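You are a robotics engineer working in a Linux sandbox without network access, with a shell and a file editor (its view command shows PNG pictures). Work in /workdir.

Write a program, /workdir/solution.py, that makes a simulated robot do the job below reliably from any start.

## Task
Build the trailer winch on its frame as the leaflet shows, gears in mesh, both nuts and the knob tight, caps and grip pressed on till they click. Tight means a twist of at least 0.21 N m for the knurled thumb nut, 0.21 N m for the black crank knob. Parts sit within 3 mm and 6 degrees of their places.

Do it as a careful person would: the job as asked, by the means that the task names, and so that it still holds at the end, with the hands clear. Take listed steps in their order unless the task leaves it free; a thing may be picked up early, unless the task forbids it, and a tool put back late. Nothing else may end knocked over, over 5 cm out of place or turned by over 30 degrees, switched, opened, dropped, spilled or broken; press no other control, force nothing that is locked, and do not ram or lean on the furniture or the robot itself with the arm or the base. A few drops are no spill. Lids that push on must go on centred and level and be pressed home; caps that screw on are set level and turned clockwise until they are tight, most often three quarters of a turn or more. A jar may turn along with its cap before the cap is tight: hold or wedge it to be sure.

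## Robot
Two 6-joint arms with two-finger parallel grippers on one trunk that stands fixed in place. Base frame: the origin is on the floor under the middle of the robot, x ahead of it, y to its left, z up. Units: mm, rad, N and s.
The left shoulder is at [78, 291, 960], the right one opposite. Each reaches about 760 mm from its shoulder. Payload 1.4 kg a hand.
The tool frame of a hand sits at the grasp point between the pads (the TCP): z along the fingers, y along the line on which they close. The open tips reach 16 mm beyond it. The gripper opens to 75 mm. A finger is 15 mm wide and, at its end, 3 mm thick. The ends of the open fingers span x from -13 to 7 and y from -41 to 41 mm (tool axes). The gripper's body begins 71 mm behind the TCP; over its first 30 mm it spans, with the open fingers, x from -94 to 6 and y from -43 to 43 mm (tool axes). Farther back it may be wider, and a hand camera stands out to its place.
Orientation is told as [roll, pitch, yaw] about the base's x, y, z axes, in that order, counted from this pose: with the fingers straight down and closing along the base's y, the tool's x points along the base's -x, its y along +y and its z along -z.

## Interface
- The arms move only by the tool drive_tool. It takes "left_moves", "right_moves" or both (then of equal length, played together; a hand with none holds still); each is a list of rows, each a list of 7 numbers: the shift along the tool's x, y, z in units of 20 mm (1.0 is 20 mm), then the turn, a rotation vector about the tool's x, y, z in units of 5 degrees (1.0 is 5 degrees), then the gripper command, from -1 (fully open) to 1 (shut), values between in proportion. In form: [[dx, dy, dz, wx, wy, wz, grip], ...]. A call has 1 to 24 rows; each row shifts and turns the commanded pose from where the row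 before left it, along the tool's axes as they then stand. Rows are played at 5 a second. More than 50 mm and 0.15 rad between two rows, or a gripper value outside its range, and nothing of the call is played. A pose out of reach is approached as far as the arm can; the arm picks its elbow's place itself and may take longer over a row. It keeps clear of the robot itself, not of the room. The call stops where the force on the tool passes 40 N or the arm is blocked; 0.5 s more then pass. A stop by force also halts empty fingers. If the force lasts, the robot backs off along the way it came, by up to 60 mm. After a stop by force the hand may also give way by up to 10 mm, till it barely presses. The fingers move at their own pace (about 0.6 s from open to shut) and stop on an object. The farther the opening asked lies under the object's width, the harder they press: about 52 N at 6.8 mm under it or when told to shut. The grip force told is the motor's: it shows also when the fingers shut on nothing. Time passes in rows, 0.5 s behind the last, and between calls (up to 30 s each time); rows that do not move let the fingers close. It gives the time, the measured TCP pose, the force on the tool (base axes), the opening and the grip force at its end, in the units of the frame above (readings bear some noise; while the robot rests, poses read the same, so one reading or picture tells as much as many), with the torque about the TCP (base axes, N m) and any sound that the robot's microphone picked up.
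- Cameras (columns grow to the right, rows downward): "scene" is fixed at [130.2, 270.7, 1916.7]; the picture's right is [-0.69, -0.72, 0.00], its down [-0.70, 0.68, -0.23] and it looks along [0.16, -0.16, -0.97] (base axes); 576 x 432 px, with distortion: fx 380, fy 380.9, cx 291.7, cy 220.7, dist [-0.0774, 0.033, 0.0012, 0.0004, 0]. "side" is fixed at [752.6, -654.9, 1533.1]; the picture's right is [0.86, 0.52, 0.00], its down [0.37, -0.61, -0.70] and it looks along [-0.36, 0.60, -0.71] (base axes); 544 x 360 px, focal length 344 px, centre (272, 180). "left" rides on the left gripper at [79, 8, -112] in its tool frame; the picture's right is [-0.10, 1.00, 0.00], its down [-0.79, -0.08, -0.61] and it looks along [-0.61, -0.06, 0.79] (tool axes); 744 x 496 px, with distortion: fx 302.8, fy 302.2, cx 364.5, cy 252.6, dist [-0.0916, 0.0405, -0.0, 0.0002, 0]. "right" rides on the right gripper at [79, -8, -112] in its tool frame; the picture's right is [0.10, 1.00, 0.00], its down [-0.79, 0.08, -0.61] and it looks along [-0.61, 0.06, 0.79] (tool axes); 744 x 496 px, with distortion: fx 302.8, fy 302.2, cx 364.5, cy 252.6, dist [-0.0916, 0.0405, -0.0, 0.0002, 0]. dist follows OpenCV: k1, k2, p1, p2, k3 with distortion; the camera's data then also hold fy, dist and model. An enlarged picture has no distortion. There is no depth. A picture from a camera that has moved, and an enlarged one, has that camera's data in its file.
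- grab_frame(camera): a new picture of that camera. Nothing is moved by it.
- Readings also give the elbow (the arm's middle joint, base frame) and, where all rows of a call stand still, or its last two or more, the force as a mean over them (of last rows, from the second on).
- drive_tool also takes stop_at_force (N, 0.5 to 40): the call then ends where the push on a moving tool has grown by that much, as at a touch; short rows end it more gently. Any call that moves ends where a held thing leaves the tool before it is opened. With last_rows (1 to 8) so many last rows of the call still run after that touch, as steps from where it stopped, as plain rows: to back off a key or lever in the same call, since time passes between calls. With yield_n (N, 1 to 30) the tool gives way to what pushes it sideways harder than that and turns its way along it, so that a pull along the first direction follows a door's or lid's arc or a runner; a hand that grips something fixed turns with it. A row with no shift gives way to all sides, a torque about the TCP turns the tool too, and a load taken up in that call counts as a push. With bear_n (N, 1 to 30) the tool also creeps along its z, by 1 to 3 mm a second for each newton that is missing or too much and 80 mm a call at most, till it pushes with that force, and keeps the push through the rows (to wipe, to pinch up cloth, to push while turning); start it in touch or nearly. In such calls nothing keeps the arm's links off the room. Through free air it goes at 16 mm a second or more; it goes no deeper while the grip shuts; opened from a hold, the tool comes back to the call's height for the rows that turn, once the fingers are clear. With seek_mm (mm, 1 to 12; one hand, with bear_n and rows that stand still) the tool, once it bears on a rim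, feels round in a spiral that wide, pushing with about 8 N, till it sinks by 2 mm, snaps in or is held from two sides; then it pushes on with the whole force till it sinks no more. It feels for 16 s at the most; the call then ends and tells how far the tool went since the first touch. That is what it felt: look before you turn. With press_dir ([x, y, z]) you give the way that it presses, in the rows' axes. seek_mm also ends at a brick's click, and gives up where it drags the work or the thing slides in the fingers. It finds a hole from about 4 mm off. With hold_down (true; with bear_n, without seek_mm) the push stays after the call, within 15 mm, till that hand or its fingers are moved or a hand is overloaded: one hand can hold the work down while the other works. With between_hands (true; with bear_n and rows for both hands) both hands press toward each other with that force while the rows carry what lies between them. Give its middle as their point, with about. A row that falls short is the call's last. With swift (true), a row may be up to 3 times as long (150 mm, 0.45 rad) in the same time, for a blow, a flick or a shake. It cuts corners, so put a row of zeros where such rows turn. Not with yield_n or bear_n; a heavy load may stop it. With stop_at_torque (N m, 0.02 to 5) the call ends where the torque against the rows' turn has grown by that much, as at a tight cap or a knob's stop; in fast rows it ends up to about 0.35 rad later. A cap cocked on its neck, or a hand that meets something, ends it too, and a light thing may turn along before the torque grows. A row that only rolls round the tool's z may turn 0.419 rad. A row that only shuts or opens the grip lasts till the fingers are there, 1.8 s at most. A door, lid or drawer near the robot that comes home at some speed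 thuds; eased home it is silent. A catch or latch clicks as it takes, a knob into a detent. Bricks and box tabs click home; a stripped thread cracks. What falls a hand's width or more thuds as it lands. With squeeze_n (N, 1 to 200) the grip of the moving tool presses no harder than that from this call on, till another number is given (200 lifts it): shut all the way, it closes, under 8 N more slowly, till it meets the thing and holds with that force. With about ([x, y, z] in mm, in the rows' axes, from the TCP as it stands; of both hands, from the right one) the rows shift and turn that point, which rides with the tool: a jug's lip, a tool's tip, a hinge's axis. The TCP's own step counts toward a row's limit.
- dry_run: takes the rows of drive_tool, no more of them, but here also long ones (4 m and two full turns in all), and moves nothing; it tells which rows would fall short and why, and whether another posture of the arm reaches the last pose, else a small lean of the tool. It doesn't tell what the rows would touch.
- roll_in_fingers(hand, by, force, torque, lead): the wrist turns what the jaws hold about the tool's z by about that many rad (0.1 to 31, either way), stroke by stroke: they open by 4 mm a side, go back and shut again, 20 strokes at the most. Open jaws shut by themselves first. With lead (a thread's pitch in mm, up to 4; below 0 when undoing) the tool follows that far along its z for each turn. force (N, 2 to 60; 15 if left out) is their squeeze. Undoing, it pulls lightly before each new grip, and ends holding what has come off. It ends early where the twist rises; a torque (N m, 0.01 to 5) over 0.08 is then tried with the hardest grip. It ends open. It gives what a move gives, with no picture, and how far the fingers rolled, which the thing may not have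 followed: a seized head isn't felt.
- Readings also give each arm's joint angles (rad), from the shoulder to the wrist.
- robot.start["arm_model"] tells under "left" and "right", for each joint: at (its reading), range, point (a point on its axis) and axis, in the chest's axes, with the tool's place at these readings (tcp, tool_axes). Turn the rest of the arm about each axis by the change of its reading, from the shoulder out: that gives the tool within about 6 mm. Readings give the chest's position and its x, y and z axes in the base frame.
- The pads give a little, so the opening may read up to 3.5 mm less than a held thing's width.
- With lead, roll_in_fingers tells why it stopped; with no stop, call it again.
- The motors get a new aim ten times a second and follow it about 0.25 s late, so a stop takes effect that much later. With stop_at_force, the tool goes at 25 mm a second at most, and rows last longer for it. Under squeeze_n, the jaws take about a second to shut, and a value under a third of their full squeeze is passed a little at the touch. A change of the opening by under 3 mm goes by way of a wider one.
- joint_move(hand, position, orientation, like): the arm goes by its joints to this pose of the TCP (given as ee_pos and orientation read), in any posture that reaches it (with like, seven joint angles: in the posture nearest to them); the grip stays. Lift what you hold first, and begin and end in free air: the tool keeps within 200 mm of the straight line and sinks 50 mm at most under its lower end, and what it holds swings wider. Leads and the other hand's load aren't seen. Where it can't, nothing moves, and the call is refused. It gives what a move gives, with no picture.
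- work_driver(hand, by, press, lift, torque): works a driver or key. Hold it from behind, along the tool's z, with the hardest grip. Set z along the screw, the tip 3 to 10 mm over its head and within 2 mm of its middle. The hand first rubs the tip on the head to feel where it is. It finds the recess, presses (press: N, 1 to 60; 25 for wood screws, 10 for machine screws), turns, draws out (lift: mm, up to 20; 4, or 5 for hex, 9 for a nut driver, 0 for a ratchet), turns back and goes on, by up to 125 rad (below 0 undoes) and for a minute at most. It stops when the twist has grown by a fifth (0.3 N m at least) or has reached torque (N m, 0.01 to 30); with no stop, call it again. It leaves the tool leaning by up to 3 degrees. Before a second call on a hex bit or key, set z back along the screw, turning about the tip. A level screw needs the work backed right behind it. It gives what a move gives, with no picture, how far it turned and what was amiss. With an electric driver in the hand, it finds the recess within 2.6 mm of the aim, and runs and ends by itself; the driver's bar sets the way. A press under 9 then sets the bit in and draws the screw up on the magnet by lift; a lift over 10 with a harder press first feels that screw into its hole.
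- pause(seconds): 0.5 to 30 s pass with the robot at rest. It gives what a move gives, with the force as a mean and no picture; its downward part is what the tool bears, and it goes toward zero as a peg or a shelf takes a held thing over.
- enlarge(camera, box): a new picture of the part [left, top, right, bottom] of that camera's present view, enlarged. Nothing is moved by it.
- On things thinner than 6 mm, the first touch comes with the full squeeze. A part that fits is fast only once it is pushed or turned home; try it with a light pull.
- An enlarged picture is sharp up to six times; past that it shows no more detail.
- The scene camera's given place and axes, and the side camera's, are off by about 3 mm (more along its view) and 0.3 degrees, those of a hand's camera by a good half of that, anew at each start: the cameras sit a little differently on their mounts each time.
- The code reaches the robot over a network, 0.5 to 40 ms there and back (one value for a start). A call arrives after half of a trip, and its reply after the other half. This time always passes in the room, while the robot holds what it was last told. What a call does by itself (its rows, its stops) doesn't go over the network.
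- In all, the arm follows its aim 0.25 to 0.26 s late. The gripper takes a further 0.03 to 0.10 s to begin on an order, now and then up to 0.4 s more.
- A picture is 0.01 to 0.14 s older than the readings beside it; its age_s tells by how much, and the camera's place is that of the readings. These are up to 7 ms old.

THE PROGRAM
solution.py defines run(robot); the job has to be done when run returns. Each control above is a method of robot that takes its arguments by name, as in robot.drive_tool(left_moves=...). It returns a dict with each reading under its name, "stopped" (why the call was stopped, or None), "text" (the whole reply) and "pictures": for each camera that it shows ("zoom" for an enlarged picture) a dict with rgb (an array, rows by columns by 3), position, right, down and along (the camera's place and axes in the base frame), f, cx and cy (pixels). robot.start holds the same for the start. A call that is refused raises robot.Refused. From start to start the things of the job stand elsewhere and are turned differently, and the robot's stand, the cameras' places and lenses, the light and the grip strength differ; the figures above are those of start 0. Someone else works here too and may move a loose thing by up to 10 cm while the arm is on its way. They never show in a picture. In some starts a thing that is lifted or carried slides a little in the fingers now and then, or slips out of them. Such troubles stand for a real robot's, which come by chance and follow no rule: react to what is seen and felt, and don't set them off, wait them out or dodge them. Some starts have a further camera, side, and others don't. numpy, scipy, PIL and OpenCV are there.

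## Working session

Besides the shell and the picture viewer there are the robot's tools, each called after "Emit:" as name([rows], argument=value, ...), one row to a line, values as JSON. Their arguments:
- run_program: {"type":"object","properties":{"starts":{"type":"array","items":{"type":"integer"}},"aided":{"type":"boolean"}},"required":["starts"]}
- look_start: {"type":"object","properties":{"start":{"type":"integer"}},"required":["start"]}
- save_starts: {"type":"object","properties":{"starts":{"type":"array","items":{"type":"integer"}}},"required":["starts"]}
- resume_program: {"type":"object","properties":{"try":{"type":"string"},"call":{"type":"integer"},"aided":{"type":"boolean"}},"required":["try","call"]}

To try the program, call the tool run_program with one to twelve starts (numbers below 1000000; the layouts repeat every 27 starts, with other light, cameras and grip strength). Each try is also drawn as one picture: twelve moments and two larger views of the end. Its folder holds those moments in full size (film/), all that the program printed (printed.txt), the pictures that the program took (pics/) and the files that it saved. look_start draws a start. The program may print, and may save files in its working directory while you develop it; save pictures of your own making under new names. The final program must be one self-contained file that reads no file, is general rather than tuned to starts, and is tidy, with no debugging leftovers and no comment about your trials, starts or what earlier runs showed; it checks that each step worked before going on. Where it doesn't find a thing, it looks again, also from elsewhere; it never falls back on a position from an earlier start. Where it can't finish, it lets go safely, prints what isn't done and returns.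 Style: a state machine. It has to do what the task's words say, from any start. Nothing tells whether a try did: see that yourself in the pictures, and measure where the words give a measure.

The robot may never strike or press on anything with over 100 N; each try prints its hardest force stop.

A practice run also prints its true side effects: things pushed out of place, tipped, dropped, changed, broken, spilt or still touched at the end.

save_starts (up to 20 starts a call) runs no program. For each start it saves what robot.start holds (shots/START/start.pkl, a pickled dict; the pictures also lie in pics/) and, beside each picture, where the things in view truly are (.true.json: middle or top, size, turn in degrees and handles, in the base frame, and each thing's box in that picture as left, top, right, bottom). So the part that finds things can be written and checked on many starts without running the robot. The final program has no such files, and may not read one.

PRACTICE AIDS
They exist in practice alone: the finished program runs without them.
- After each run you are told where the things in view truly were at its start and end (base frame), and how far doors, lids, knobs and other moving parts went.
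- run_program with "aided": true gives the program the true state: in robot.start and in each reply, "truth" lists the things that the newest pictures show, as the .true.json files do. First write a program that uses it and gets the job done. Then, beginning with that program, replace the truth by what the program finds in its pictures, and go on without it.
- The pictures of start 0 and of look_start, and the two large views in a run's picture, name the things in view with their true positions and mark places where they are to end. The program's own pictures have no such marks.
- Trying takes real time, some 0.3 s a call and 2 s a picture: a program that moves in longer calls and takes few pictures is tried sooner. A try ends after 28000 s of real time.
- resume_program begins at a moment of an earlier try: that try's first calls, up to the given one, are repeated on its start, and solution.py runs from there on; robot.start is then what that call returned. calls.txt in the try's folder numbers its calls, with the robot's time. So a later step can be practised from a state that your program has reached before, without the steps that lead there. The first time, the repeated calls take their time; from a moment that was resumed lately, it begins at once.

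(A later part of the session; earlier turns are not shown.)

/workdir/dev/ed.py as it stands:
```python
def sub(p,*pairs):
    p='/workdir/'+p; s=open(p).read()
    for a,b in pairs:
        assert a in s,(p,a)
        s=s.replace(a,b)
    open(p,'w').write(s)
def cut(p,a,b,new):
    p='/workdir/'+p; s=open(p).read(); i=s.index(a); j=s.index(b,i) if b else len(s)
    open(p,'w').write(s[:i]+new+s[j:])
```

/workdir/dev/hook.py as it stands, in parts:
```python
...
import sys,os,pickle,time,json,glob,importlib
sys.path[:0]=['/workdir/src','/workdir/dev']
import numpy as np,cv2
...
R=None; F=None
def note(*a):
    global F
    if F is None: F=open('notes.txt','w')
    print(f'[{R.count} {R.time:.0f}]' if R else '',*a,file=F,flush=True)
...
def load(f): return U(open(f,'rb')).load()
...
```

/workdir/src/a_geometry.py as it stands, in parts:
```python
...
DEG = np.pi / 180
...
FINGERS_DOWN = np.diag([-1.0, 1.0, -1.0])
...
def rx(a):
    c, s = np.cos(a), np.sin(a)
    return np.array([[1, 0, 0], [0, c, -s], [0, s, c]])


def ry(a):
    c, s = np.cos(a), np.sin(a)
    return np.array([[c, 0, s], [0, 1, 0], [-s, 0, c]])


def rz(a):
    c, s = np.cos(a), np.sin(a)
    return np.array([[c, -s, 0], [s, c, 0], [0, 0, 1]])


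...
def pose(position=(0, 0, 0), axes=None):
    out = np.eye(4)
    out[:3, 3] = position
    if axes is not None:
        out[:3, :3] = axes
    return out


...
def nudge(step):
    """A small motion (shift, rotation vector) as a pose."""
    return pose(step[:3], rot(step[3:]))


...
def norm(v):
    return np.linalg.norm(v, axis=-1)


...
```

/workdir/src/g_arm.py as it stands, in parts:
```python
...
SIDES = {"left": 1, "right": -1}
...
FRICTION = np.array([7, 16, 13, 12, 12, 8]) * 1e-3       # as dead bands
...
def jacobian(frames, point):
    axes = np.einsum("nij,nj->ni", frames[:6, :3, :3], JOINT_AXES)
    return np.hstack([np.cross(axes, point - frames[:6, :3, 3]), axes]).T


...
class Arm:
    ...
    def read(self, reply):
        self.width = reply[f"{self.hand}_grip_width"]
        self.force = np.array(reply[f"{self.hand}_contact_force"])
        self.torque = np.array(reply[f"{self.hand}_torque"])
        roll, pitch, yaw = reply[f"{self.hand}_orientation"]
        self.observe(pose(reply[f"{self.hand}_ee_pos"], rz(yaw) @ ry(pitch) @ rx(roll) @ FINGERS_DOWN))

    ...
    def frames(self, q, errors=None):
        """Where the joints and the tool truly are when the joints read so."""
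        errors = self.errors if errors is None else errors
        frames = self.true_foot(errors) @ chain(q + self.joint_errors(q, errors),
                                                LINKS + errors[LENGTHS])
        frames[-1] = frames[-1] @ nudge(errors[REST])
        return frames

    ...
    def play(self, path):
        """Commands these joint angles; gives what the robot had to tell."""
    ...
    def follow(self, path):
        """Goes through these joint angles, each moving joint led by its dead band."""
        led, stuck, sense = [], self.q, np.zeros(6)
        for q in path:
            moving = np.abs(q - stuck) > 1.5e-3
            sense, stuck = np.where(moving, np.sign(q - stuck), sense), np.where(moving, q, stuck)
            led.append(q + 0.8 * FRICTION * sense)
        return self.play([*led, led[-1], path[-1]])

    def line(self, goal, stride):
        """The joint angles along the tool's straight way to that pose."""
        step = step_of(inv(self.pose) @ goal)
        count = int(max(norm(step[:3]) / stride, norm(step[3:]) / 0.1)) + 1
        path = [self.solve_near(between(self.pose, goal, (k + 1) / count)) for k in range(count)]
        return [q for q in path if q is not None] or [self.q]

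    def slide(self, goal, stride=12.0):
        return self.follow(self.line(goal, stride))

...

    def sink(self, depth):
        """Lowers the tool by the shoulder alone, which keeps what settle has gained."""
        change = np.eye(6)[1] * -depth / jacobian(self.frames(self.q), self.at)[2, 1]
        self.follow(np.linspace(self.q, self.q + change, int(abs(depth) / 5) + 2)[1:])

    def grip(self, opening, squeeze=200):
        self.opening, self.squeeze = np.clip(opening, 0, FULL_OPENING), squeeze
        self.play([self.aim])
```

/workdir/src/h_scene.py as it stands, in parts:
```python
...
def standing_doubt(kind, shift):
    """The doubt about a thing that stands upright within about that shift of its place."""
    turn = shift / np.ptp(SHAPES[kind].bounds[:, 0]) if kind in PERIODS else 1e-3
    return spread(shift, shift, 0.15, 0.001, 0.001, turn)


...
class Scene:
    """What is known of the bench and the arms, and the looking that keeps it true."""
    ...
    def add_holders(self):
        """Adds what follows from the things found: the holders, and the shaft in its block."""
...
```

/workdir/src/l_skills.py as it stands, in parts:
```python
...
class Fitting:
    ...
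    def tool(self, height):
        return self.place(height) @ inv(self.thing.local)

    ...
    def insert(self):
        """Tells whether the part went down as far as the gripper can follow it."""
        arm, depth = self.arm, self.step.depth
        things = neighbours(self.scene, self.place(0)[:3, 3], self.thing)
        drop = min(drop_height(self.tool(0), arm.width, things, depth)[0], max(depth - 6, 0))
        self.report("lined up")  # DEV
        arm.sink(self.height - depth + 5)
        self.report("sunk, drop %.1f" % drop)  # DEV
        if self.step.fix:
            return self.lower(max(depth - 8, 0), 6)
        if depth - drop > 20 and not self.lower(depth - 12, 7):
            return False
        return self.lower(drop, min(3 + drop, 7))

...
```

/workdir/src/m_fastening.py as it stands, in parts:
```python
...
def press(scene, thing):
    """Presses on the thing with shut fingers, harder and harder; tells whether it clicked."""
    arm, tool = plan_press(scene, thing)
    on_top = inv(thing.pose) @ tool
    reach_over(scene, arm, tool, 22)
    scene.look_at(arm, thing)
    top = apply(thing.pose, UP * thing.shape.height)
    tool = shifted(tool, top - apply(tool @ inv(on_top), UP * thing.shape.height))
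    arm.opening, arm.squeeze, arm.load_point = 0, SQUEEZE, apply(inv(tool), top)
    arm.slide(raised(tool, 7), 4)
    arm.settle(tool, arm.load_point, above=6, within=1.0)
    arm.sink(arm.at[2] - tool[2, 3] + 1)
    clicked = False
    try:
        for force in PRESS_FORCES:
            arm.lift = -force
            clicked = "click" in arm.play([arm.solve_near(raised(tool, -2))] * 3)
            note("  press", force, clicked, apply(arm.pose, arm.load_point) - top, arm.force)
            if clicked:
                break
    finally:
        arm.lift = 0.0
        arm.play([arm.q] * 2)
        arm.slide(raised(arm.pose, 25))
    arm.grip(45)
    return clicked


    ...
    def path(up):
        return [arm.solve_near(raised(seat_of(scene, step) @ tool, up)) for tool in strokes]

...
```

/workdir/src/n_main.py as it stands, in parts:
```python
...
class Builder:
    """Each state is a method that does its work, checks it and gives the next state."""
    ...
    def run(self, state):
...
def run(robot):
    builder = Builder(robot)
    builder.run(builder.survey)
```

Emit:
run_program(starts=[0,1,2,5], aided=true)

```text
start 0: the program ran to its end; ended at 100 s after 51 calls; force stops 0; side effects: winch washer1 is still touched; picture: runs/018_start0/film.png
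truly, at the start (base frame, mm): nylon thrust washer middle [337.0, 473.0, 760.0], turned -88.0 degrees; nylon thrust washer middle [338.0, 417.0, 760.0], turned -88.0 degrees; geared strap drum middle [599.0, 124.0, 765.0], turned -6.0 degrees; drum cheek middle [596.0, 285.0, 746.0], turned -173.0 degrees; pinion shaft middle [559.0, -45.0, 809.0], turned -128.0 degrees; ratchet ring middle [322.0, 553.0, 745.0], turned -22.0 degrees; red pawl middle [623.0, -127.0, 745.0], turned 139.0 degrees; spacer tube middle [362.0, 1.0, 775.0], turned -31.0 degrees; spacer tube middle [401.0, -257.0, 775.0], turned 161.0 degrees; upper side plate middle [442.0, 514.0, 756.0], turned -78.0 degrees; bronze bush middle [365.0, 255.0, 746.0], turned 122.0 degrees; winch crank middle [493.0, -198.0, 765.0], turned -69.0 degrees; knurled thumb nut middle [433.0, -45.0, 747.0], turned -30.0 degrees; knurled thumb nut middle [636.0, 4.0, 747.0], turned 112.0 degrees; black crank knob middle [553.0, -373.0, 748.0], turned 40.0 degrees; yellow pawl cap middle [442.0, -303.0, 746.0], turned -103.0 degrees
truly, at the end (base frame, mm): nylon thrust washer middle [337.0, 473.0, 760.0], turned -88.0 degrees; nylon thrust washer middle [471.0, 191.0, 852.0], turned 167.0 degrees; geared strap drum middle [599.0, 124.0, 765.0], turned -6.0 degrees; drum cheek middle [596.0, 285.0, 746.0], turned -173.0 degrees; pinion shaft middle [559.0, -45.0, 809.0], turned -128.0 degrees; ratchet ring middle [322.0, 553.0, 745.0], turned -22.0 degrees; red pawl middle [623.0, -127.0, 745.0], turned 139.0 degrees; spacer tube middle [362.0, 1.0, 775.0], turned -31.0 degrees; spacer tube middle [401.0, -257.0, 775.0], turned 161.0 degrees; upper side plate middle [442.0, 514.0, 756.0], turned -78.0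 degrees; bronze bush middle [365.0, 255.0, 746.0], turned 122.0 degrees; winch crank middle [493.0, -198.0, 765.0], turned -69.0 degrees; knurled thumb nut middle [433.0, -45.0, 747.0], turned -30.0 degrees; knurled thumb nut middle [636.0, 4.0, 747.0], turned 112.0 degrees; black crank knob middle [553.0, -373.0, 748.0], turned 40.0 degrees; yellow pawl cap middle [442.0, -303.0, 746.0], turned -103.0 degrees

start 1: the program ran to its end; ended at 92 s after 53 calls; force stops 0; side effects: winch shaft is still touched; picture: runs/018_start1/film.png
truly, at the start (base frame, mm): nylon thrust washer middle [352.0, 271.0, 760.0], turned -95.0 degrees; nylon thrust washer middle [347.0, 215.0, 760.0], turned -95.0 degrees; geared strap drum middle [343.0, 65.0, 765.0], turned -62.0 degrees; drum cheek middle [681.0, 391.0, 746.0], turned 65.0 degrees; pinion shaft middle [511.0, -220.0, 809.0], turned -80.0 degrees; ratchet ring middle [375.0, 466.0, 745.0], turned 110.0 degrees; red pawl middle [585.0, -145.0, 745.0], turned 159.0 degrees; spacer tube middle [328.0, -44.0, 775.0], turned -157.0 degrees; spacer tube middle [558.0, -380.0, 775.0], turned -124.0 degrees; upper side plate middle [453.0, 294.0, 756.0], turned -80.0 degrees; bronze bush middle [358.0, 385.0, 746.0], turned -43.0 degrees; winch crank middle [381.0, -380.0, 765.0], turned 151.0 degrees; knurled thumb nut middle [446.0, -255.0, 747.0], turned 63.0 degrees; knurled thumb nut middle [616.0, -388.0, 747.0], turned -17.0 degrees; black crank knob middle [626.0, -233.0, 748.0], turned 72.0 degrees; yellow pawl cap middle [385.0, -451.0, 746.0], turned -26.0 degrees
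truly, at the end (base frame, mm): nylon thrust washer middle [347.0, 215.0, 760.0], turned -95.0 degrees; geared strap drum middle [343.0, 65.0, 765.0], turned -62.0 degrees; drum cheek middle [681.0, 391.0, 746.0], turned 65.0 degrees; pinion shaft middle [471.0, -22.0, 834.0], turned -93.0 degrees; ratchet ring middle [375.0, 466.0, 745.0], turned 110.0 degrees; red pawl middle [585.0, -145.0, 745.0], turned 159.0 degrees; spacer tube middle [328.0, -44.0, 775.0], turned -157.0 degrees; spacer tube middle [558.0, -380.0, 775.0], turned -124.0 degrees; upper side plate middle [453.0, 294.0, 756.0], turned -80.0 degrees; bronze bush middle [358.0, 385.0, 746.0], turned -43.0 degrees; winch crank middle [381.0, -380.0, 765.0], turned 151.0 degrees; knurled thumb nut middle [446.0, -255.0, 747.0], turned 63.0 degrees; knurled thumb nut middle [616.0, -388.0, 747.0], turned -17.0 degrees; black crank knob middle [626.0, -233.0, 748.0], turned 72.0 degrees; yellow pawl cap middle [385.0, -451.0, 746.0], turned -26.0 degrees; blue axle cap middle [349.0, -159.0, 747.0], turned 22.0 degrees

start 2: the program ran to its end; ended at 94 s after 50 calls; force stops 0; side effects: winch spacer1 is still touched; picture: runs/018_start2/film.png
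truly, at the start (base frame, mm): nylon thrust washer middle [319.0, 336.0, 760.0], turned -114.0 degrees; nylon thrust washer middle [297.0, 285.0, 760.0], turned -114.0 degrees; geared strap drum middle [299.0, 80.0, 765.0], turned -43.0 degrees; drum cheek middle [602.0, 244.0, 746.0], turned 99.0 degrees; pinion shaft middle [488.0, -184.0, 809.0], turned -80.0 degrees; ratchet ring middle [269.0, 429.0, 745.0], turned 118.0 degrees; red pawl middle [576.0, -211.0, 745.0], turned -48.0 degrees; spacer tube middle [429.0, -391.0, 775.0], turned -121.0 degrees; spacer tube middle [615.0, -331.0, 775.0], turned 117.0 degrees; upper side plate middle [417.0, 343.0, 756.0], turned -103.0 degrees; bronze bush middle [361.0, 545.0, 746.0], turned 120.0 degrees; winch crank middle [376.0, -228.0, 765.0], turned -68.0 degrees; knurled thumb nut middle [529.0, -78.0, 747.0], turned -178.0 degrees; knurled thumb nut middle [441.0, -340.0, 747.0], turned -167.0 degrees; black crank knob middle [546.0, -370.0, 748.0], turned 76.0 degrees; yellow pawl cap middle [573.0, -481.0, 746.0], turned -137.0 degrees
truly, at the end (base frame, mm): nylon thrust washer middle [319.0, 336.0, 760.0], turned -114.0 degrees; nylon thrust washer middle [297.0, 285.0, 760.0], turned -114.0 degrees; geared strap drum middle [299.0, 80.0, 765.0], turned -43.0 degrees; drum cheek middle [602.0, 244.0, 746.0], turned 99.0 degrees; pinion shaft middle [488.0, -184.0, 809.0], turned -80.0 degrees; ratchet ring middle [269.0, 429.0, 745.0], turned 118.0 degrees; red pawl middle [576.0, -211.0, 745.0], turned -48.0 degrees; spacer tube middle [429.0, -391.0, 775.0], turned -121.0 degrees; spacer tube middle [421.0, 115.0, 888.0], turned 167.0 degrees; upper side plate middle [417.0, 343.0, 756.0],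 turned -103.0 degrees; bronze bush middle [361.0, 545.0, 746.0], turned 120.0 degrees; winch crank middle [376.0, -228.0, 765.0], turned -68.0 degrees; knurled thumb nut middle [529.0, -78.0, 747.0], turned -178.0 degrees; knurled thumb nut middle [441.0, -340.0, 747.0], turned -167.0 degrees; black crank knob middle [546.0, -370.0, 748.0], turned 76.0 degrees; yellow pawl cap middle [573.0, -481.0, 746.0], turned -137.0 degrees

start 5: the program ran to its end; ended at 106 s after 54 calls; force stops 0; side effects: winch shaft is still touched; picture: runs/018_start5/film.png
truly, at the start (base frame, mm): nylon thrust washer middle [346.0, 351.0, 760.0], turned -116.0 degrees; nylon thrust washer middle [322.0, 300.0, 760.0], turned -116.0 degrees; geared strap drum middle [583.0, 273.0, 765.0], turned 116.0 degrees; drum cheek middle [553.0, 554.0, 746.0], turned -3.0 degrees; pinion shaft middle [523.0, -36.0, 809.0], turned -98.0 degrees; ratchet ring middle [497.0, 673.0, 745.0], turned 131.0 degrees; red pawl middle [516.0, -172.0, 745.0], turned -81.0 degrees; spacer tube middle [604.0, 162.0, 775.0], turned 114.0 degrees; spacer tube middle [722.0, -247.0, 775.0], turned 19.0 degrees; upper side plate middle [438.0, 469.0, 756.0], turned -98.0 degrees; bronze bush middle [526.0, 425.0, 746.0], turned -4.0 degrees; winch crank middle [411.0, -102.0, 765.0], turned -36.0 degrees; knurled thumb nut middle [361.0, 199.0, 747.0], turned -54.0 degrees; knurled thumb nut middle [401.0, -219.0, 747.0], turned -163.0 degrees; black crank knob middle [604.0, -258.0, 748.0], turned 91.0 degrees; yellow pawl cap middle [643.0, -136.0, 746.0], turned 85.0 degrees
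truly, at the end (base frame, mm): nylon thrust washer middle [346.0, 351.0, 760.0], turned -116.0 degrees; nylon thrust washer middle [322.0, 300.0, 760.0], turned -116.0 degrees; geared strap drum middle [583.0, 273.0, 765.0], turned 116.0 degrees; drum cheek middle [553.0, 554.0, 746.0], turned -3.0 degrees; pinion shaft middle [471.0, 128.0, 833.0], turned -87.0 degrees; ratchet ring middle [497.0, 673.0, 745.0], turned 131.0 degrees; red pawl middle [516.0, -172.0, 745.0], turned -81.0 degrees; spacer tube middle [604.0, 162.0, 775.0], turned 114.0 degrees; spacer tube middle [722.0, -247.0, 775.0], turned 19.0 degrees; upper side plate middle [438.0, 469.0, 756.0], turned -98.0 degrees; bronze bush middle [526.0, 425.0, 746.0], turned -4.0 degrees; winch crank middle [411.0, -102.0, 765.0], turned -36.0 degrees; knurled thumb nut middle [361.0, 199.0, 747.0], turned -54.0 degrees; knurled thumb nut middle [401.0, -219.0, 747.0], turned -163.0 degrees; black crank knob middle [604.0, -258.0, 748.0], turned 91.0 degrees; yellow pawl cap middle [643.0, -136.0, 746.0], turned 85.0 degrees
```

```bash
cd /workdir; for s in 0 1 2 5; do echo == $s; grep -v "fit \[\|TRUTH\|settle\|route\|find \|plan \|vantage\|CHECKPOINT choose\|CHECKPOINT tick\|take err\|  off " runs/018_start$s/notes.txt | cut -c1-170 | head -70; done
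```

```text
== 0
[0 0] CHECKPOINT survey washer
[16 8] missing []
[16 8] CHECKPOINT calibrate washer
[19 39] fingers right 0.6457892536974554 [-2.37  0.24 -0.24 -0.   -0.    0.  ]
[26 51] fingers left 0.6328465728522529 [ 2.6  -1.04  1.84 -0.01  0.    0.  ]
[31 58] CHECKPOINT fetch washer
[31 58]   -> left tilt 0 cost 0.6 True heading 90 -15 [337.67 418.66 759.  ] [469.94 191.31 764.07]
[39 78]   width 30.9 of 32 [-1.12 -0.7  -2.06]
[41 80] CHECKPOINT fit washer
[51 100] Traceback (most recent call last):
  File "solution.py", line 13, in run
    b.run(getattr(b,name))
    ~~~~~^^^^^^^^^^^^^^^^^
  File "/workdir/src/n_main.py", line 23, in run
    state = state()
  File "/workdir/src/n_main.py", line 97, in fit
    if fitting.insert():
       ~~~~~~~~~~~~~~^^
  File "/workdir/src/l_skills.py", line 184, in insert
    self.report("lined up")  # DEV
    ~~~~~~~~~~~^^^^^^^^^^^^
  File "/workdir/src/l_skills.py", line 153, in report
    self.arm.reply[f"{self.arm.hand}_contact_force"], self.arm.width)  # DEV
    ^^^^^^^^^^^^^^
AttributeError: 'Arm' object has no attribute 'reply'

== 1
[0 0] CHECKPOINT survey shaft
[18 9] missing []
[18 9] CHECKPOINT calibrate shaft
[21 34] fingers right 0.6883083080335879 [-0.54  1.28 -0.08  0.   -0.    0.  ]
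[29 49] fingers left 0.6317535125706482 [ 0.52 -0.01 -1.55 -0.   -0.   -0.  ]
[35 56] CHECKPOINT fetch shaft
[35 56]   -> right tilt 20 cost 0.3 True heading 28 15 [ 512.35 -221.08  744.06] [471.22 -24.37 750.04]
[43 75]   width 13.5 of 14 [-1.83 -1.09 -2.45]
[45 76] CHECKPOINT fit shaft
[53 92] Traceback (most recent call last):
  File "solution.py", line 13, in run
    b.run(getattr(b,name))
    ~~~~~^^^^^^^^^^^^^^^^^
  File "/workdir/src/n_main.py", line 23, in run
    state = state()
  File "/workdir/src/n_main.py", line 97, in fit
    if fitting.insert():
       ~~~~~~~~~~~~~~^^
  File "/workdir/src/l_skills.py", line 184, in insert
    self.report("lined up")  # DEV
    ~~~~~~~~~~~^^^^^^^^^^^^
  File "/workdir/src/l_skills.py", line 153, in report
    self.arm.reply[f"{self.arm.hand}_contact_force"], self.arm.width)  # DEV
    ^^^^^^^^^^^^^^
AttributeError: 'Arm' object has no attribute 'reply'

== 2
[0 0] CHECKPOINT survey tube
[15 8] missing []
[15 8] CHECKPOINT calibrate tube
[18 36] fingers right 0.6351420293066937 [ 0.36  1.24  0.55 -0.    0.   -0.  ]
[25 49] fingers left 0.6335469094588824 [ 0.35  0.47  2.23 -0.    0.    0.  ]
[30 56] CHECKPOINT fetch tube
[30 56]   -> right tilt 30 cost 0.7 True heading 0 45 [ 608.16 -327.82  739.98] [414.04 118.86 764.06]
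[37 71]   width 18.1 of 19 [-2.34  0.18 -1.83]
[39 73] CHECKPOINT fit tube
[39 73]   make way left 2 of 19
[50 94] Traceback (most recent call last):
  File "solution.py", line 13, in run
    b.run(getattr(b,name))
    ~~~~~^^^^^^^^^^^^^^^^^
  File "/workdir/src/n_main.py", line 23, in run
    state = state()
  File "/workdir/src/n_main.py", line 97, in fit
    if fitting.insert():
       ~~~~~~~~~~~~~~^^
  File "/workdir/src/l_skills.py", line 184, in insert
    self.report("lined up")  # DEV
    ~~~~~~~~~~~^^^^^^^^^^^^
  File "/workdir/src/l_skills.py", line 153, in report
    self.arm.reply[f"{self.arm.hand}_contact_force"], self.arm.width)  # DEV
    ^^^^^^^^^^^^^^
AttributeError: 'Arm' object has no attribute 'reply'

== 5
[0 0] CHECKPOINT survey shaft
[16 8] missing []
[16 8] CHECKPOINT calibrate shaft
[19 36] fingers right 0.6656940306698874 [ 0.13  3.24 -2.15 -0.    0.    0.  ]
[26 48] fingers left 0.6298160645608066 [ 0.71 -1.18 -0.92 -0.    0.   -0.  ]
[34 62] CHECKPOINT fetch shaft
[34 62]   -> right tilt 30 cost 0.4 True heading 33 45 [510.37 -33.72 744.08] [457.37 129.84 749.98]
[41 80]   width 13.6 of 14 [-2.89 -0.63 -1.82]
[43 82] CHECKPOINT fit shaft
[54 106] Traceback (most recent call last):
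  File "solution.py", line 13, in run
    b.run(getattr(b,name))
    ~~~~~^^^^^^^^^^^^^^^^^
  File "/workdir/src/n_main.py", line 23, in run
    state = state()
  File "/workdir/src/n_main.py", line 97, in fit
    if fitting.insert():
       ~~~~~~~~~~~~~~^^
  File "/workdir/src/l_skills.py", line 184, in insert
    self.report("lined up")  # DEV
    ~~~~~~~~~~~^^^^^^^^^^^^
  File "/workdir/src/l_skills.py", line 153, in report
    self.arm.reply[f"{self.arm.hand}_contact_force"], self.arm.width)  # DEV
    ^^^^^^^^^^^^^^
AttributeError: 'Arm' object has no attribute 'reply'
```

```bash
cd /workdir && sed -i 's/self.arm.reply\[f"{self.arm.hand}_contact_force"\]/self.arm.force/' src/l_skills.py && cat > dev/fake.py <<'E'
"""Kinematic stand-in for the robot with vision stubbed: smoke test of the control flow."""
import sys; sys.path[:0]=['/workdir/src','/workdir/dev']
import hook,pickle,time,a_geometry,types,os
os.chdir('/tmp'); LOG=open('/tmp/fake.txt','w')
a_geometry.note=lambda *a:print('[%.0f]'%R.t,*a,file=LOG,flush=True); a_geometry.show=lambda *a:0; a_geometry.checkpoint=lambda o,l:a_geometry.note('CK',l)
from n_main import *
class Fake:
    class Refused(Exception): pass
    def __init__(s,n):
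        s.start=pickle.load(open(f'/workdir/shots/{n}/start.pkl','rb')); s.r=dict(s.start); s.P={}; s.t=0; s.pics=0; s.k=0
        for h in SIDES: r,p,y=s.r[h+'_orientation']; s.P[h]=pose(s.r[h+'_ee_pos'],rz(y)@ry(p)@rx(r)@FINGERS_DOWN)
    def out(s):
        for h,P in s.P.items(): s.r[h+'_ee_pos']=list(P[:3,3]); s.r[h+'_orientation']=list(Rotation.from_matrix(P[:3,:3]@FINGERS_DOWN).as_euler('xyz'))
        return dict(s.r,stopped=None,text='click')
    def joint_move(s,hand,position,orientation,like=None):
        r,p,y=orientation; s.P[hand]=pose(position,rz(y)@ry(p)@rx(r)@FINGERS_DOWN); return s.out()
    def pause(s,seconds): return s.out()
    def drive_tool(s,squeeze_n=0,**k):
        for h in SIDES:
            rows=k.get(h+'_moves')
            if not rows: continue
            assert len(rows)<=24; s.t+=0.5+0.2*len(rows); s.k+=1
            for r in rows:
                assert norm(r[:3])*20<=50 and norm(r[3:6])*5*DEG<=0.15 and abs(r[6])<=1
                s.P[h]=s.P[h]@nudge(np.array(r[:6])*np.repeat([20,5*DEG],3))
            w=(1-r[6])*37.5; a=B.scene.arms[h=='right']
            if w<1 and B.move and norm(B.thing.at-a.at)<120: w=B.move.grasp.width-1
            if w<1 or (w>0 and r[6]==1 and B.move and a is not B.arm): w=9.5
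            s.r[h+'_grip_width']=w; s.r[h+'_torque']=[0,0,0.5*(s.k%7>3)]
        return s.out()
def survey(sc,*a):
    if not sc.things:
        T,sc.corners=pickle.load(open(f'/workdir/dev/worlds/world{N}.pkl','rb')); sc.leaflet=T[0]
        for t in T[1:-1]: sc.add(t,standing_doubt(t.kind,1))
        sc.add_holders()
    return []
def picture(*a): R.pics+=1
Scene.survey=survey; Scene.picture=picture; Scene.sight=lambda *a,**k:0.5; Scene.aimed=lambda *a:0; Scene.find_turn=lambda *a:0
Scene.look_around=lambda *a,**k:picture() or {}; Scene.look_at_fingers=picture
import g_arm; g_arm.STIFFNESS*=1e3
for N in sys.argv[1:]:
    t=time.time(); R=Fake(N); B=Builder(R); B.run(B.survey); print(N,'left',[s.kind for s in B.todo],'sim',R.t,'pics',R.pics,'cpu',time.time()-t)
E
python3 dev/fake.py 2; grep -h "settle\|take err\| off " runs/018_start*/notes.txt | cut -c1-150
```

```text
2 left [] sim 832.6000000000006 pics 165 cpu 71.52371263504028
[35 70]   settle [-2.2  5.6 -1.9 22.   0.1 -0.5] miss 5.2 dz -0.8 [0. 0. 0. 0. 0. 0.]
[36 72]   settle [-5.1  1.7 -0.1  2.5  1.  -1.9] miss 1.7 dz -0.4 [-4.  1. -0.  2.  1. -1.]
[37 75]   settle [ 2.3  3.2 -1.1  1.2 -1.8  0.5] miss 0.4 dz -0.6 [-2.  3. -1.  3. -1. -1.]
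[38 76]   take err [-1.32 -0.8  -2.16]
[45 90]   off [ 1.26 -0.58 14.86  0.27 -0.57  0.11] sd [0.26 0.4  0.61]
[48 91]   off [ 0.38  0.52 10.3   0.82 -0.5   0.07] sd [0.2  0.24 0.28]
[48 91]   settle [ 2.7 -7.7 -7.  15.  -8.7  1.3] miss 2.7 dz 5.3 [-2.  3. -1.  3. -1. -1.]
[49 95]   settle [ 0.3 -5.4  5.5 -4.6 -2.   0.5] miss 0.3 dz 0.9 [-2. -0.  3. -1. -2. -1.]
[50 97]   settle [ 1.   4.5 -4.4  2.4  3.   0.3] miss 1.0 dz -0.8 [-1.  3. -0.  1.  0. -0.]
[51 100]   settle [ 1.3  2.9  0.7  2.  -2.   2.6] miss 0.8 dz -1.2 [-0.  5.  0.  2. -1.  1.]
[39 66]   settle [-0.7 -2.8 -2.6 21.2  0.2 -2.9] miss 4.3 dz 1.2 [0. 0. 0. 0. 0. 0.]
[40 69]   settle [ 1.1 -1.9  6.3  0.2  1.5  2.6] miss 1.9 dz -0.9 [ 1. -1.  4.  0.  1.  2.]
[41 72]   settle [-1.4  4.1  0.3 -3.6  1.1 -3.3] miss 1.0 dz -1.8 [-0.  2.  5. -2.  2. -0.]
[42 73]   take err [-2.42 -0.87 -2.1 ]
[48 84]   off [ 0.66 -1.38 29.97  0.13 -0.08  0.35] sd [0.27 0.34 0.35]
[51 86]   off [-0.28 -0.45  9.56  0.08 -0.11  0.28] sd [0.21 0.2  0.18]
[51 86]   settle [  2.    4.3 -27.8  35.2  -1.2  -3.4] miss 4.6 dz 4.6 [-0.  2.  5. -2.  2. -0.]
[52 90]   settle [ 1.3  1.3 -1.6  5.   1.9 -1.9] miss 1.7 dz -0.4 [ 1.  2.  3.  1.  3. -2.]
[53 92]   settle [ 1.9  4.5 -9.6  8.5 -3.2  5.2] miss 0.6 dz 0.3 [ 2.  6. -3.  7.  1.  2.]
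[34 65]   settle [-0.5 -2.  -9.8 22.3  2.1 -0.1] miss 2.5 dz 2.3 [0. 0. 0. 0. 0. 0.]
[35 68]   settle [-2.  -0.1 -7.5  6.5  4.8  0.5] miss 0.4 dz 1.9 [-1. -0. -5.  5.  3.  0.]
[36 69]   take err [-2.58  0.09 -2.06]
[43 81]   off [-0.08 -0.04  9.15 -0.42  0.5  -0.07] sd [0.61 0.29 0.59]
[46 82]   off [-0.99 -0.08  1.51 -0.36  0.12 -0.12] sd [0.28 0.23 0.26]
[46 82]   settle [ 3.  10.4 -9.1 12.6 -7.8  1.3] miss 1.5 dz -3.5 [-1. -0. -5.  5.  3.  0.]
[47 86]   settle [ 1.7  7.  -0.3 -7.5 -5.5 -1.7] miss 2.0 dz -2.9 [-0.  5. -5. -1. -0. -1.]
[48 88]   settle [ 0.7  0.6 -5.1  2.8 -2.7  1.5] miss 0.2 dz 1.2 [ 0.  5. -9.  1. -2.  0.]
[49 91]   settle [-1.9 -3.9  1.1  1.7  5.7 -0.6] miss 0.9 dz 1.6 [-1.  2. -8.  2.  2. -0.]
[50 94]   settle [ -0.5  -6.3  14.5 -13.1  -2.5  -2.1] miss 1.0 dz -0.4 [-1. -2.  2. -7. -0. -2.]
[38 74]   settle [ -3.3   6.1 -12.4  21.   -0.1  -0.2] miss 2.3 dz -0.7 [0. 0. 0. 0. 0. 0.]
[39 77]   settle [ 1.3  4.8 -2.3  1.5 -0.9  2.3] miss 0.7 dz -1.7 [ 1.  3. -2.  1. -1.  2.]
[40 78]   take err [-2.63 -0.28 -2.11]
[46 89]   off [ 1.46 -1.37 26.69 -0.25 -0.29  0.06] sd [0.33 0.33 0.33]
[49 91]   off [-1.77  1.61  0.78  0.38  0.28  0.04] sd [0.24 0.2  0.18]
[49 91]   settle [ -0.9  12.8 -13.8  19.7   1.8  -0.9] miss 3.0 dz -4.2 [ 1.  3. -2.  1. -1.  2.]
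[50 95]   settle [ -5.4  -2.   20.  -13.6   3.8  -2.1] miss 2.4 dz -4.4 [-3.  2. 12. -9.  2.  0.]
[51 97]   settle [ 4.1 -2.3 -9.   6.1 -4.1 -2.1] miss 1.1 dz 3.8 [-0.  0.  6. -4. -1. -1.]
[52 100]   settle [ 0.5 -7.4  4.7 -4.9 -1.1  0.6] miss 0.2 dz 3.0 [ 0. -5.  9. -8. -2. -1.]
[53 103]   settle [  2.8   4.  -16.6   5.1  -1.3   0.8] miss 2.3 dz 3.0 [ 2. -2. -2. -4. -3. -0.]
[54 106]   settle [-0.4  3.9 -4.5  3.7  2.9  2. ] miss 0.7 dz -1.0 [ 2.  1. -5. -1. -1.  1.]
```

```bash
cd /workdir && python3 - <<'E'
import sys; sys.path.insert(0,'/workdir/dev')
from ed import *
sub('src/g_arm.py',('''        return self.play([*led, led[-1], path[-1]])
''','''        self.play([*led, led[-1]])
        self.aim = self.q
'''),("        return self.follow(self.line(goal, stride))","        self.follow(self.line(goal, stride))"))
cut('src/g_arm.py','''        change = np.eye(6)[1] * -depth''','    def grip(','''        shoulder, level = np.eye(6)[1], self.at[2] - depth
        q = self.q - shoulder * depth / jacobian(self.frames(self.q), self.at)[2, 1]
        for lead in (0.8, 1.05, 1.3):
            self.play([q + shoulder * FRICTION * lead] * 2)
            note("  sink", round(depth, 1), "left %.1f" % (self.at[2] - level))
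            if self.at[2] < level + slack:
                break
        self.aim = self.q

''')
sub('src/g_arm.py',("def sink(self, depth):","def sink(self, depth, slack=1.0):"))
sub('src/l_skills.py',("arm.sink(self.height - depth + 5)","arm.sink(self.height - depth + 5, 3)"))
sub('src/m_fastening.py',("arm.sink(arm.at[2] - tool[2, 3] + 1)","arm.sink(arm.at[2] - tool[2, 3] + 1, 5)"))
E
python3 dev/fake.py 2; cat > dev/n.sh <<'E'
#!/bin/bash
# brief notes of a run dir
grep -v "fit \[\|TRUTH\|settle\|route\|find \|plan \|vantage\|CHECKPOINT choose\|CHECKPOINT tick\|CHECKPOINT surv\|CHECKPOINT calib\|missing \[\]\|fingers \|take err\|  off \|  sink \|make way" /workdir/runs/$1/notes.txt | cut -c1-${2:-150} | sed 's/np.True_/T/g; s/np.False_/F/g; s/  */ /g; s/CHECKPOINT/CK/'
E
chmod +x dev/n.sh
```

```text
2 left [] sim 739.0999999999995 pics 163 cpu 70.37177324295044
```

Emit:
run_program(starts=[0,1,2,5], aided=true)

```text
start 0: the program ran to its end; ended at 256 s after 149 calls; force stops 0; side effects: winch washer0 is still touched; picture: runs/019_start0/film.png
truly, at the start (base frame, mm): nylon thrust washer middle [337.0, 473.0, 760.0], turned -88.0 degrees; nylon thrust washer middle [338.0, 417.0, 760.0], turned -88.0 degrees; geared strap drum middle [599.0, 124.0, 765.0], turned -6.0 degrees; drum cheek middle [596.0, 285.0, 746.0], turned -173.0 degrees; pinion shaft middle [559.0, -45.0, 809.0], turned -128.0 degrees; ratchet ring middle [322.0, 553.0, 745.0], turned -22.0 degrees; red pawl middle [623.0, -127.0, 745.0], turned 139.0 degrees; spacer tube middle [362.0, 1.0, 775.0], turned -31.0 degrees; spacer tube middle [401.0, -257.0, 775.0], turned 161.0 degrees; upper side plate middle [442.0, 514.0, 756.0], turned -78.0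 degrees; bronze bush middle [365.0, 255.0, 746.0], turned 122.0 degrees; winch crank middle [493.0, -198.0, 765.0], turned -69.0 degrees; knurled thumb nut middle [433.0, -45.0, 747.0], turned -30.0 degrees; knurled thumb nut middle [636.0, 4.0, 747.0], turned 112.0 degrees; black crank knob middle [553.0, -373.0, 748.0], turned 40.0 degrees; yellow pawl cap middle [442.0, -303.0, 746.0], turned -103.0 degrees
truly, at the end (base frame, mm): nylon thrust washer middle [470.0, 190.0, 869.0], turned 151.0 degrees; geared strap drum middle [470.0, 190.0, 792.0], turned -24.0 degrees; drum cheek middle [470.0, 190.0, 824.0], turned -175.0 degrees; pinion shaft middle [559.0, -45.0, 809.0], turned -128.0 degrees; ratchet ring middle [322.0, 553.0, 745.0], turned -22.0 degrees; red pawl middle [623.0, -127.0, 745.0], turned 139.0 degrees; spacer tube middle [362.0, 1.0, 775.0], turned -31.0 degrees; spacer tube middle [401.0, -257.0, 775.0], turned 161.0 degrees; upper side plate middle [442.0, 514.0, 756.0], turned -78.0 degrees; bronze bush middle [365.0, 255.0, 746.0], turned 122.0 degrees; winch crank middle [493.0, -198.0, 765.0], turned -69.0 degrees; knurled thumb nut middle [433.0, -45.0, 747.0], turned -30.0 degrees; knurled thumb nut middle [636.0, 4.0, 747.0], turned 112.0 degrees; black crank knob middle [553.0, -373.0, 748.0], turned 40.0 degrees; yellow pawl cap middle [442.0, -303.0, 746.0], turned -103.0 degrees; blue axle cap middle [317.0, -82.0, 747.0], turned 19.0 degrees

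start 1: the program ran to its end; ended at 474 s after 306 calls; force stops 0; side effects: none; picture: runs/019_start1/film.png
truly, at the start (base frame, mm): nylon thrust washer middle [352.0, 271.0, 760.0], turned -95.0 degrees; nylon thrust washer middle [347.0, 215.0, 760.0], turned -95.0 degrees; geared strap drum middle [343.0, 65.0, 765.0], turned -62.0 degrees; drum cheek middle [681.0, 391.0, 746.0], turned 65.0 degrees; pinion shaft middle [511.0, -220.0, 809.0], turned -80.0 degrees; ratchet ring middle [375.0, 466.0, 745.0], turned 110.0 degrees; red pawl middle [585.0, -145.0, 745.0], turned 159.0 degrees; spacer tube middle [328.0, -44.0, 775.0], turned -157.0 degrees; spacer tube middle [558.0, -380.0, 775.0], turned -124.0 degrees; upper side plate middle [453.0, 294.0, 756.0], turned -80.0 degrees; bronze bush middle [358.0, 385.0, 746.0], turned -43.0 degrees; winch crank middle [381.0, -380.0, 765.0], turned 151.0 degrees; knurled thumb nut middle [446.0, -255.0, 747.0], turned 63.0 degrees; knurled thumb nut middle [616.0, -388.0, 747.0], turned -17.0 degrees; black crank knob middle [626.0, -233.0, 748.0], turned 72.0 degrees; yellow pawl cap middle [385.0, -451.0, 746.0], turned -26.0 degrees
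truly, at the end (base frame, mm): nylon thrust washer middle [352.0, 271.0, 760.0], turned -95.0 degrees; nylon thrust washer middle [347.0, 215.0, 760.0], turned -95.0 degrees; geared strap drum middle [343.0, 65.0, 765.0], turned -62.0 degrees; drum cheek middle [681.0, 391.0, 746.0], turned 65.0 degrees; pinion shaft middle [470.0, -23.0, 813.0], turned -93.0 degrees; ratchet ring middle [470.0, -23.0, 780.0], turned 87.0 degrees; red pawl middle [449.0, -49.0, 780.0], turned -88.0 degrees; spacer tube middle [328.0, -44.0, 775.0], turned -157.0 degrees; spacer tube middle [558.0, -380.0, 775.0], turned -124.0 degrees; upper side plate middle [453.0, 294.0, 756.0], turned -80.0 degrees; bronze bush middle [358.0, 385.0, 746.0], turned -43.0 degrees; winch crank middle [381.0, -380.0, 765.0], turned 151.0 degrees; knurled thumb nut middle [446.0, -255.0, 747.0], turned 63.0 degrees; knurled thumb nut middle [616.0, -388.0, 747.0], turned -17.0 degrees; black crank knob middle [626.0, -233.0, 748.0], turned 72.0 degrees; yellow pawl cap middle [450.0, -62.0, 792.0], turned -71.0 degrees

start 2: the program ran to its end; ended at 748 s after 428 calls; force stops 0; side effects: winch nut1 is still touched; picture: runs/019_start2/film.png
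truly, at the start (base frame, mm): nylon thrust washer middle [319.0, 336.0, 760.0], turned -114.0 degrees; nylon thrust washer middle [297.0, 285.0, 760.0], turned -114.0 degrees; geared strap drum middle [299.0, 80.0, 765.0], turned -43.0 degrees; drum cheek middle [602.0, 244.0, 746.0], turned 99.0 degrees; pinion shaft middle [488.0, -184.0, 809.0], turned -80.0 degrees; ratchet ring middle [269.0, 429.0, 745.0], turned 118.0 degrees; red pawl middle [576.0, -211.0, 745.0], turned -48.0 degrees; spacer tube middle [429.0, -391.0, 775.0], turned -121.0 degrees; spacer tube middle [615.0, -331.0, 775.0], turned 117.0 degrees; upper side plate middle [417.0, 343.0, 756.0], turned -103.0 degrees; bronze bush middle [361.0, 545.0, 746.0], turned 120.0 degrees; winch crank middle [376.0, -228.0, 765.0], turned -68.0 degrees; knurled thumb nut middle [529.0, -78.0, 747.0], turned -178.0 degrees; knurled thumb nut middle [441.0, -340.0, 747.0], turned -167.0 degrees; black crank knob middle [546.0, -370.0, 748.0], turned 76.0 degrees; yellow pawl cap middle [573.0, -481.0, 746.0], turned -137.0 degrees
truly, at the end (base frame, mm): nylon thrust washer middle [319.0, 336.0, 760.0], turned -114.0 degrees; nylon thrust washer middle [297.0, 285.0, 760.0], turned -114.0 degrees; geared strap drum middle [299.0, 80.0, 765.0], turned -43.0 degrees; drum cheek middle [602.0, 244.0, 746.0], turned 99.0 degrees; pinion shaft middle [488.0, -184.0, 809.0], turned -80.0 degrees; ratchet ring middle [269.0, 429.0, 745.0], turned 118.0 degrees; red pawl middle [576.0, -211.0, 745.0], turned -48.0 degrees; spacer tube middle [420.0, -95.0, 799.0], turned -76.0 degrees; spacer tube middle [420.0, 115.0, 799.0], turned 166.0 degrees; upper side plate middle [420.0, 10.0, 836.0], turned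 -90.0 degrees; bronze bush middle [361.0, 545.0, 746.0], turned 120.0 degrees; winch crank middle [376.0, -228.0, 765.0], turned -68.0 degrees; knurled thumb nut middle [420.0, 115.0, 845.0], turned 29.0 degrees; knurled thumb nut middle [418.0, 115.0, 865.0], turned 12.0 degrees; black crank knob middle [546.0, -370.0, 748.0], turned 76.0 degrees; yellow pawl cap middle [573.0, -481.0, 746.0], turned -137.0 degrees

start 5: the program ran to its end; ended at 569 s after 326 calls; force stops 0; side effects: winch knob is still touched; picture: runs/019_start5/film.png
truly, at the start (base frame, mm): nylon thrust washer middle [346.0, 351.0, 760.0], turned -116.0 degrees; nylon thrust washer middle [322.0, 300.0, 760.0], turned -116.0 degrees; geared strap drum middle [583.0, 273.0, 765.0], turned 116.0 degrees; drum cheek middle [553.0, 554.0, 746.0], turned -3.0 degrees; pinion shaft middle [523.0, -36.0, 809.0], turned -98.0 degrees; ratchet ring middle [497.0, 673.0, 745.0], turned 131.0 degrees; red pawl middle [516.0, -172.0, 745.0], turned -81.0 degrees; spacer tube middle [604.0, 162.0, 775.0], turned 114.0 degrees; spacer tube middle [722.0, -247.0, 775.0], turned 19.0 degrees; upper side plate middle [438.0, 469.0, 756.0], turned -98.0 degrees; bronze bush middle [526.0, 425.0, 746.0], turned -4.0 degrees; winch crank middle [411.0, -102.0, 765.0], turned -36.0 degrees; knurled thumb nut middle [361.0, 199.0, 747.0], turned -54.0 degrees; knurled thumb nut middle [401.0, -219.0, 747.0], turned -163.0 degrees; black crank knob middle [604.0, -258.0, 748.0], turned 91.0 degrees; yellow pawl cap middle [643.0, -136.0, 746.0], turned 85.0 degrees
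truly, at the end (base frame, mm): nylon thrust washer middle [346.0, 351.0, 760.0], turned -116.0 degrees; nylon thrust washer middle [322.0, 300.0, 760.0], turned -116.0 degrees; geared strap drum middle [583.0, 273.0, 765.0], turned 116.0 degrees; drum cheek middle [553.0, 554.0, 746.0], turned -3.0 degrees; pinion shaft middle [468.0, 125.0, 813.0], turned -126.0 degrees; ratchet ring middle [497.0, 673.0, 745.0], turned 131.0 degrees; red pawl middle [516.0, -172.0, 745.0], turned -81.0 degrees; spacer tube middle [604.0, 162.0, 775.0], turned 114.0 degrees; spacer tube middle [722.0, -247.0, 775.0], turned 19.0 degrees; upper side plate middle [438.0, 469.0, 756.0], turned -98.0 degrees; bronze bush middle [526.0, 425.0, 746.0], turned -4.0 degrees; winch crank middle [431.0, 73.0, 871.0], turned -126.0 degrees; knurled thumb nut middle [361.0, 199.0, 747.0], turned -54.0 degrees; knurled thumb nut middle [401.0, -219.0, 747.0], turned -163.0 degrees; black crank knob middle [473.0, 126.0, 906.0], turned 176.0 degrees; yellow pawl cap middle [643.0, -136.0, 746.0], turned 85.0 degrees
```

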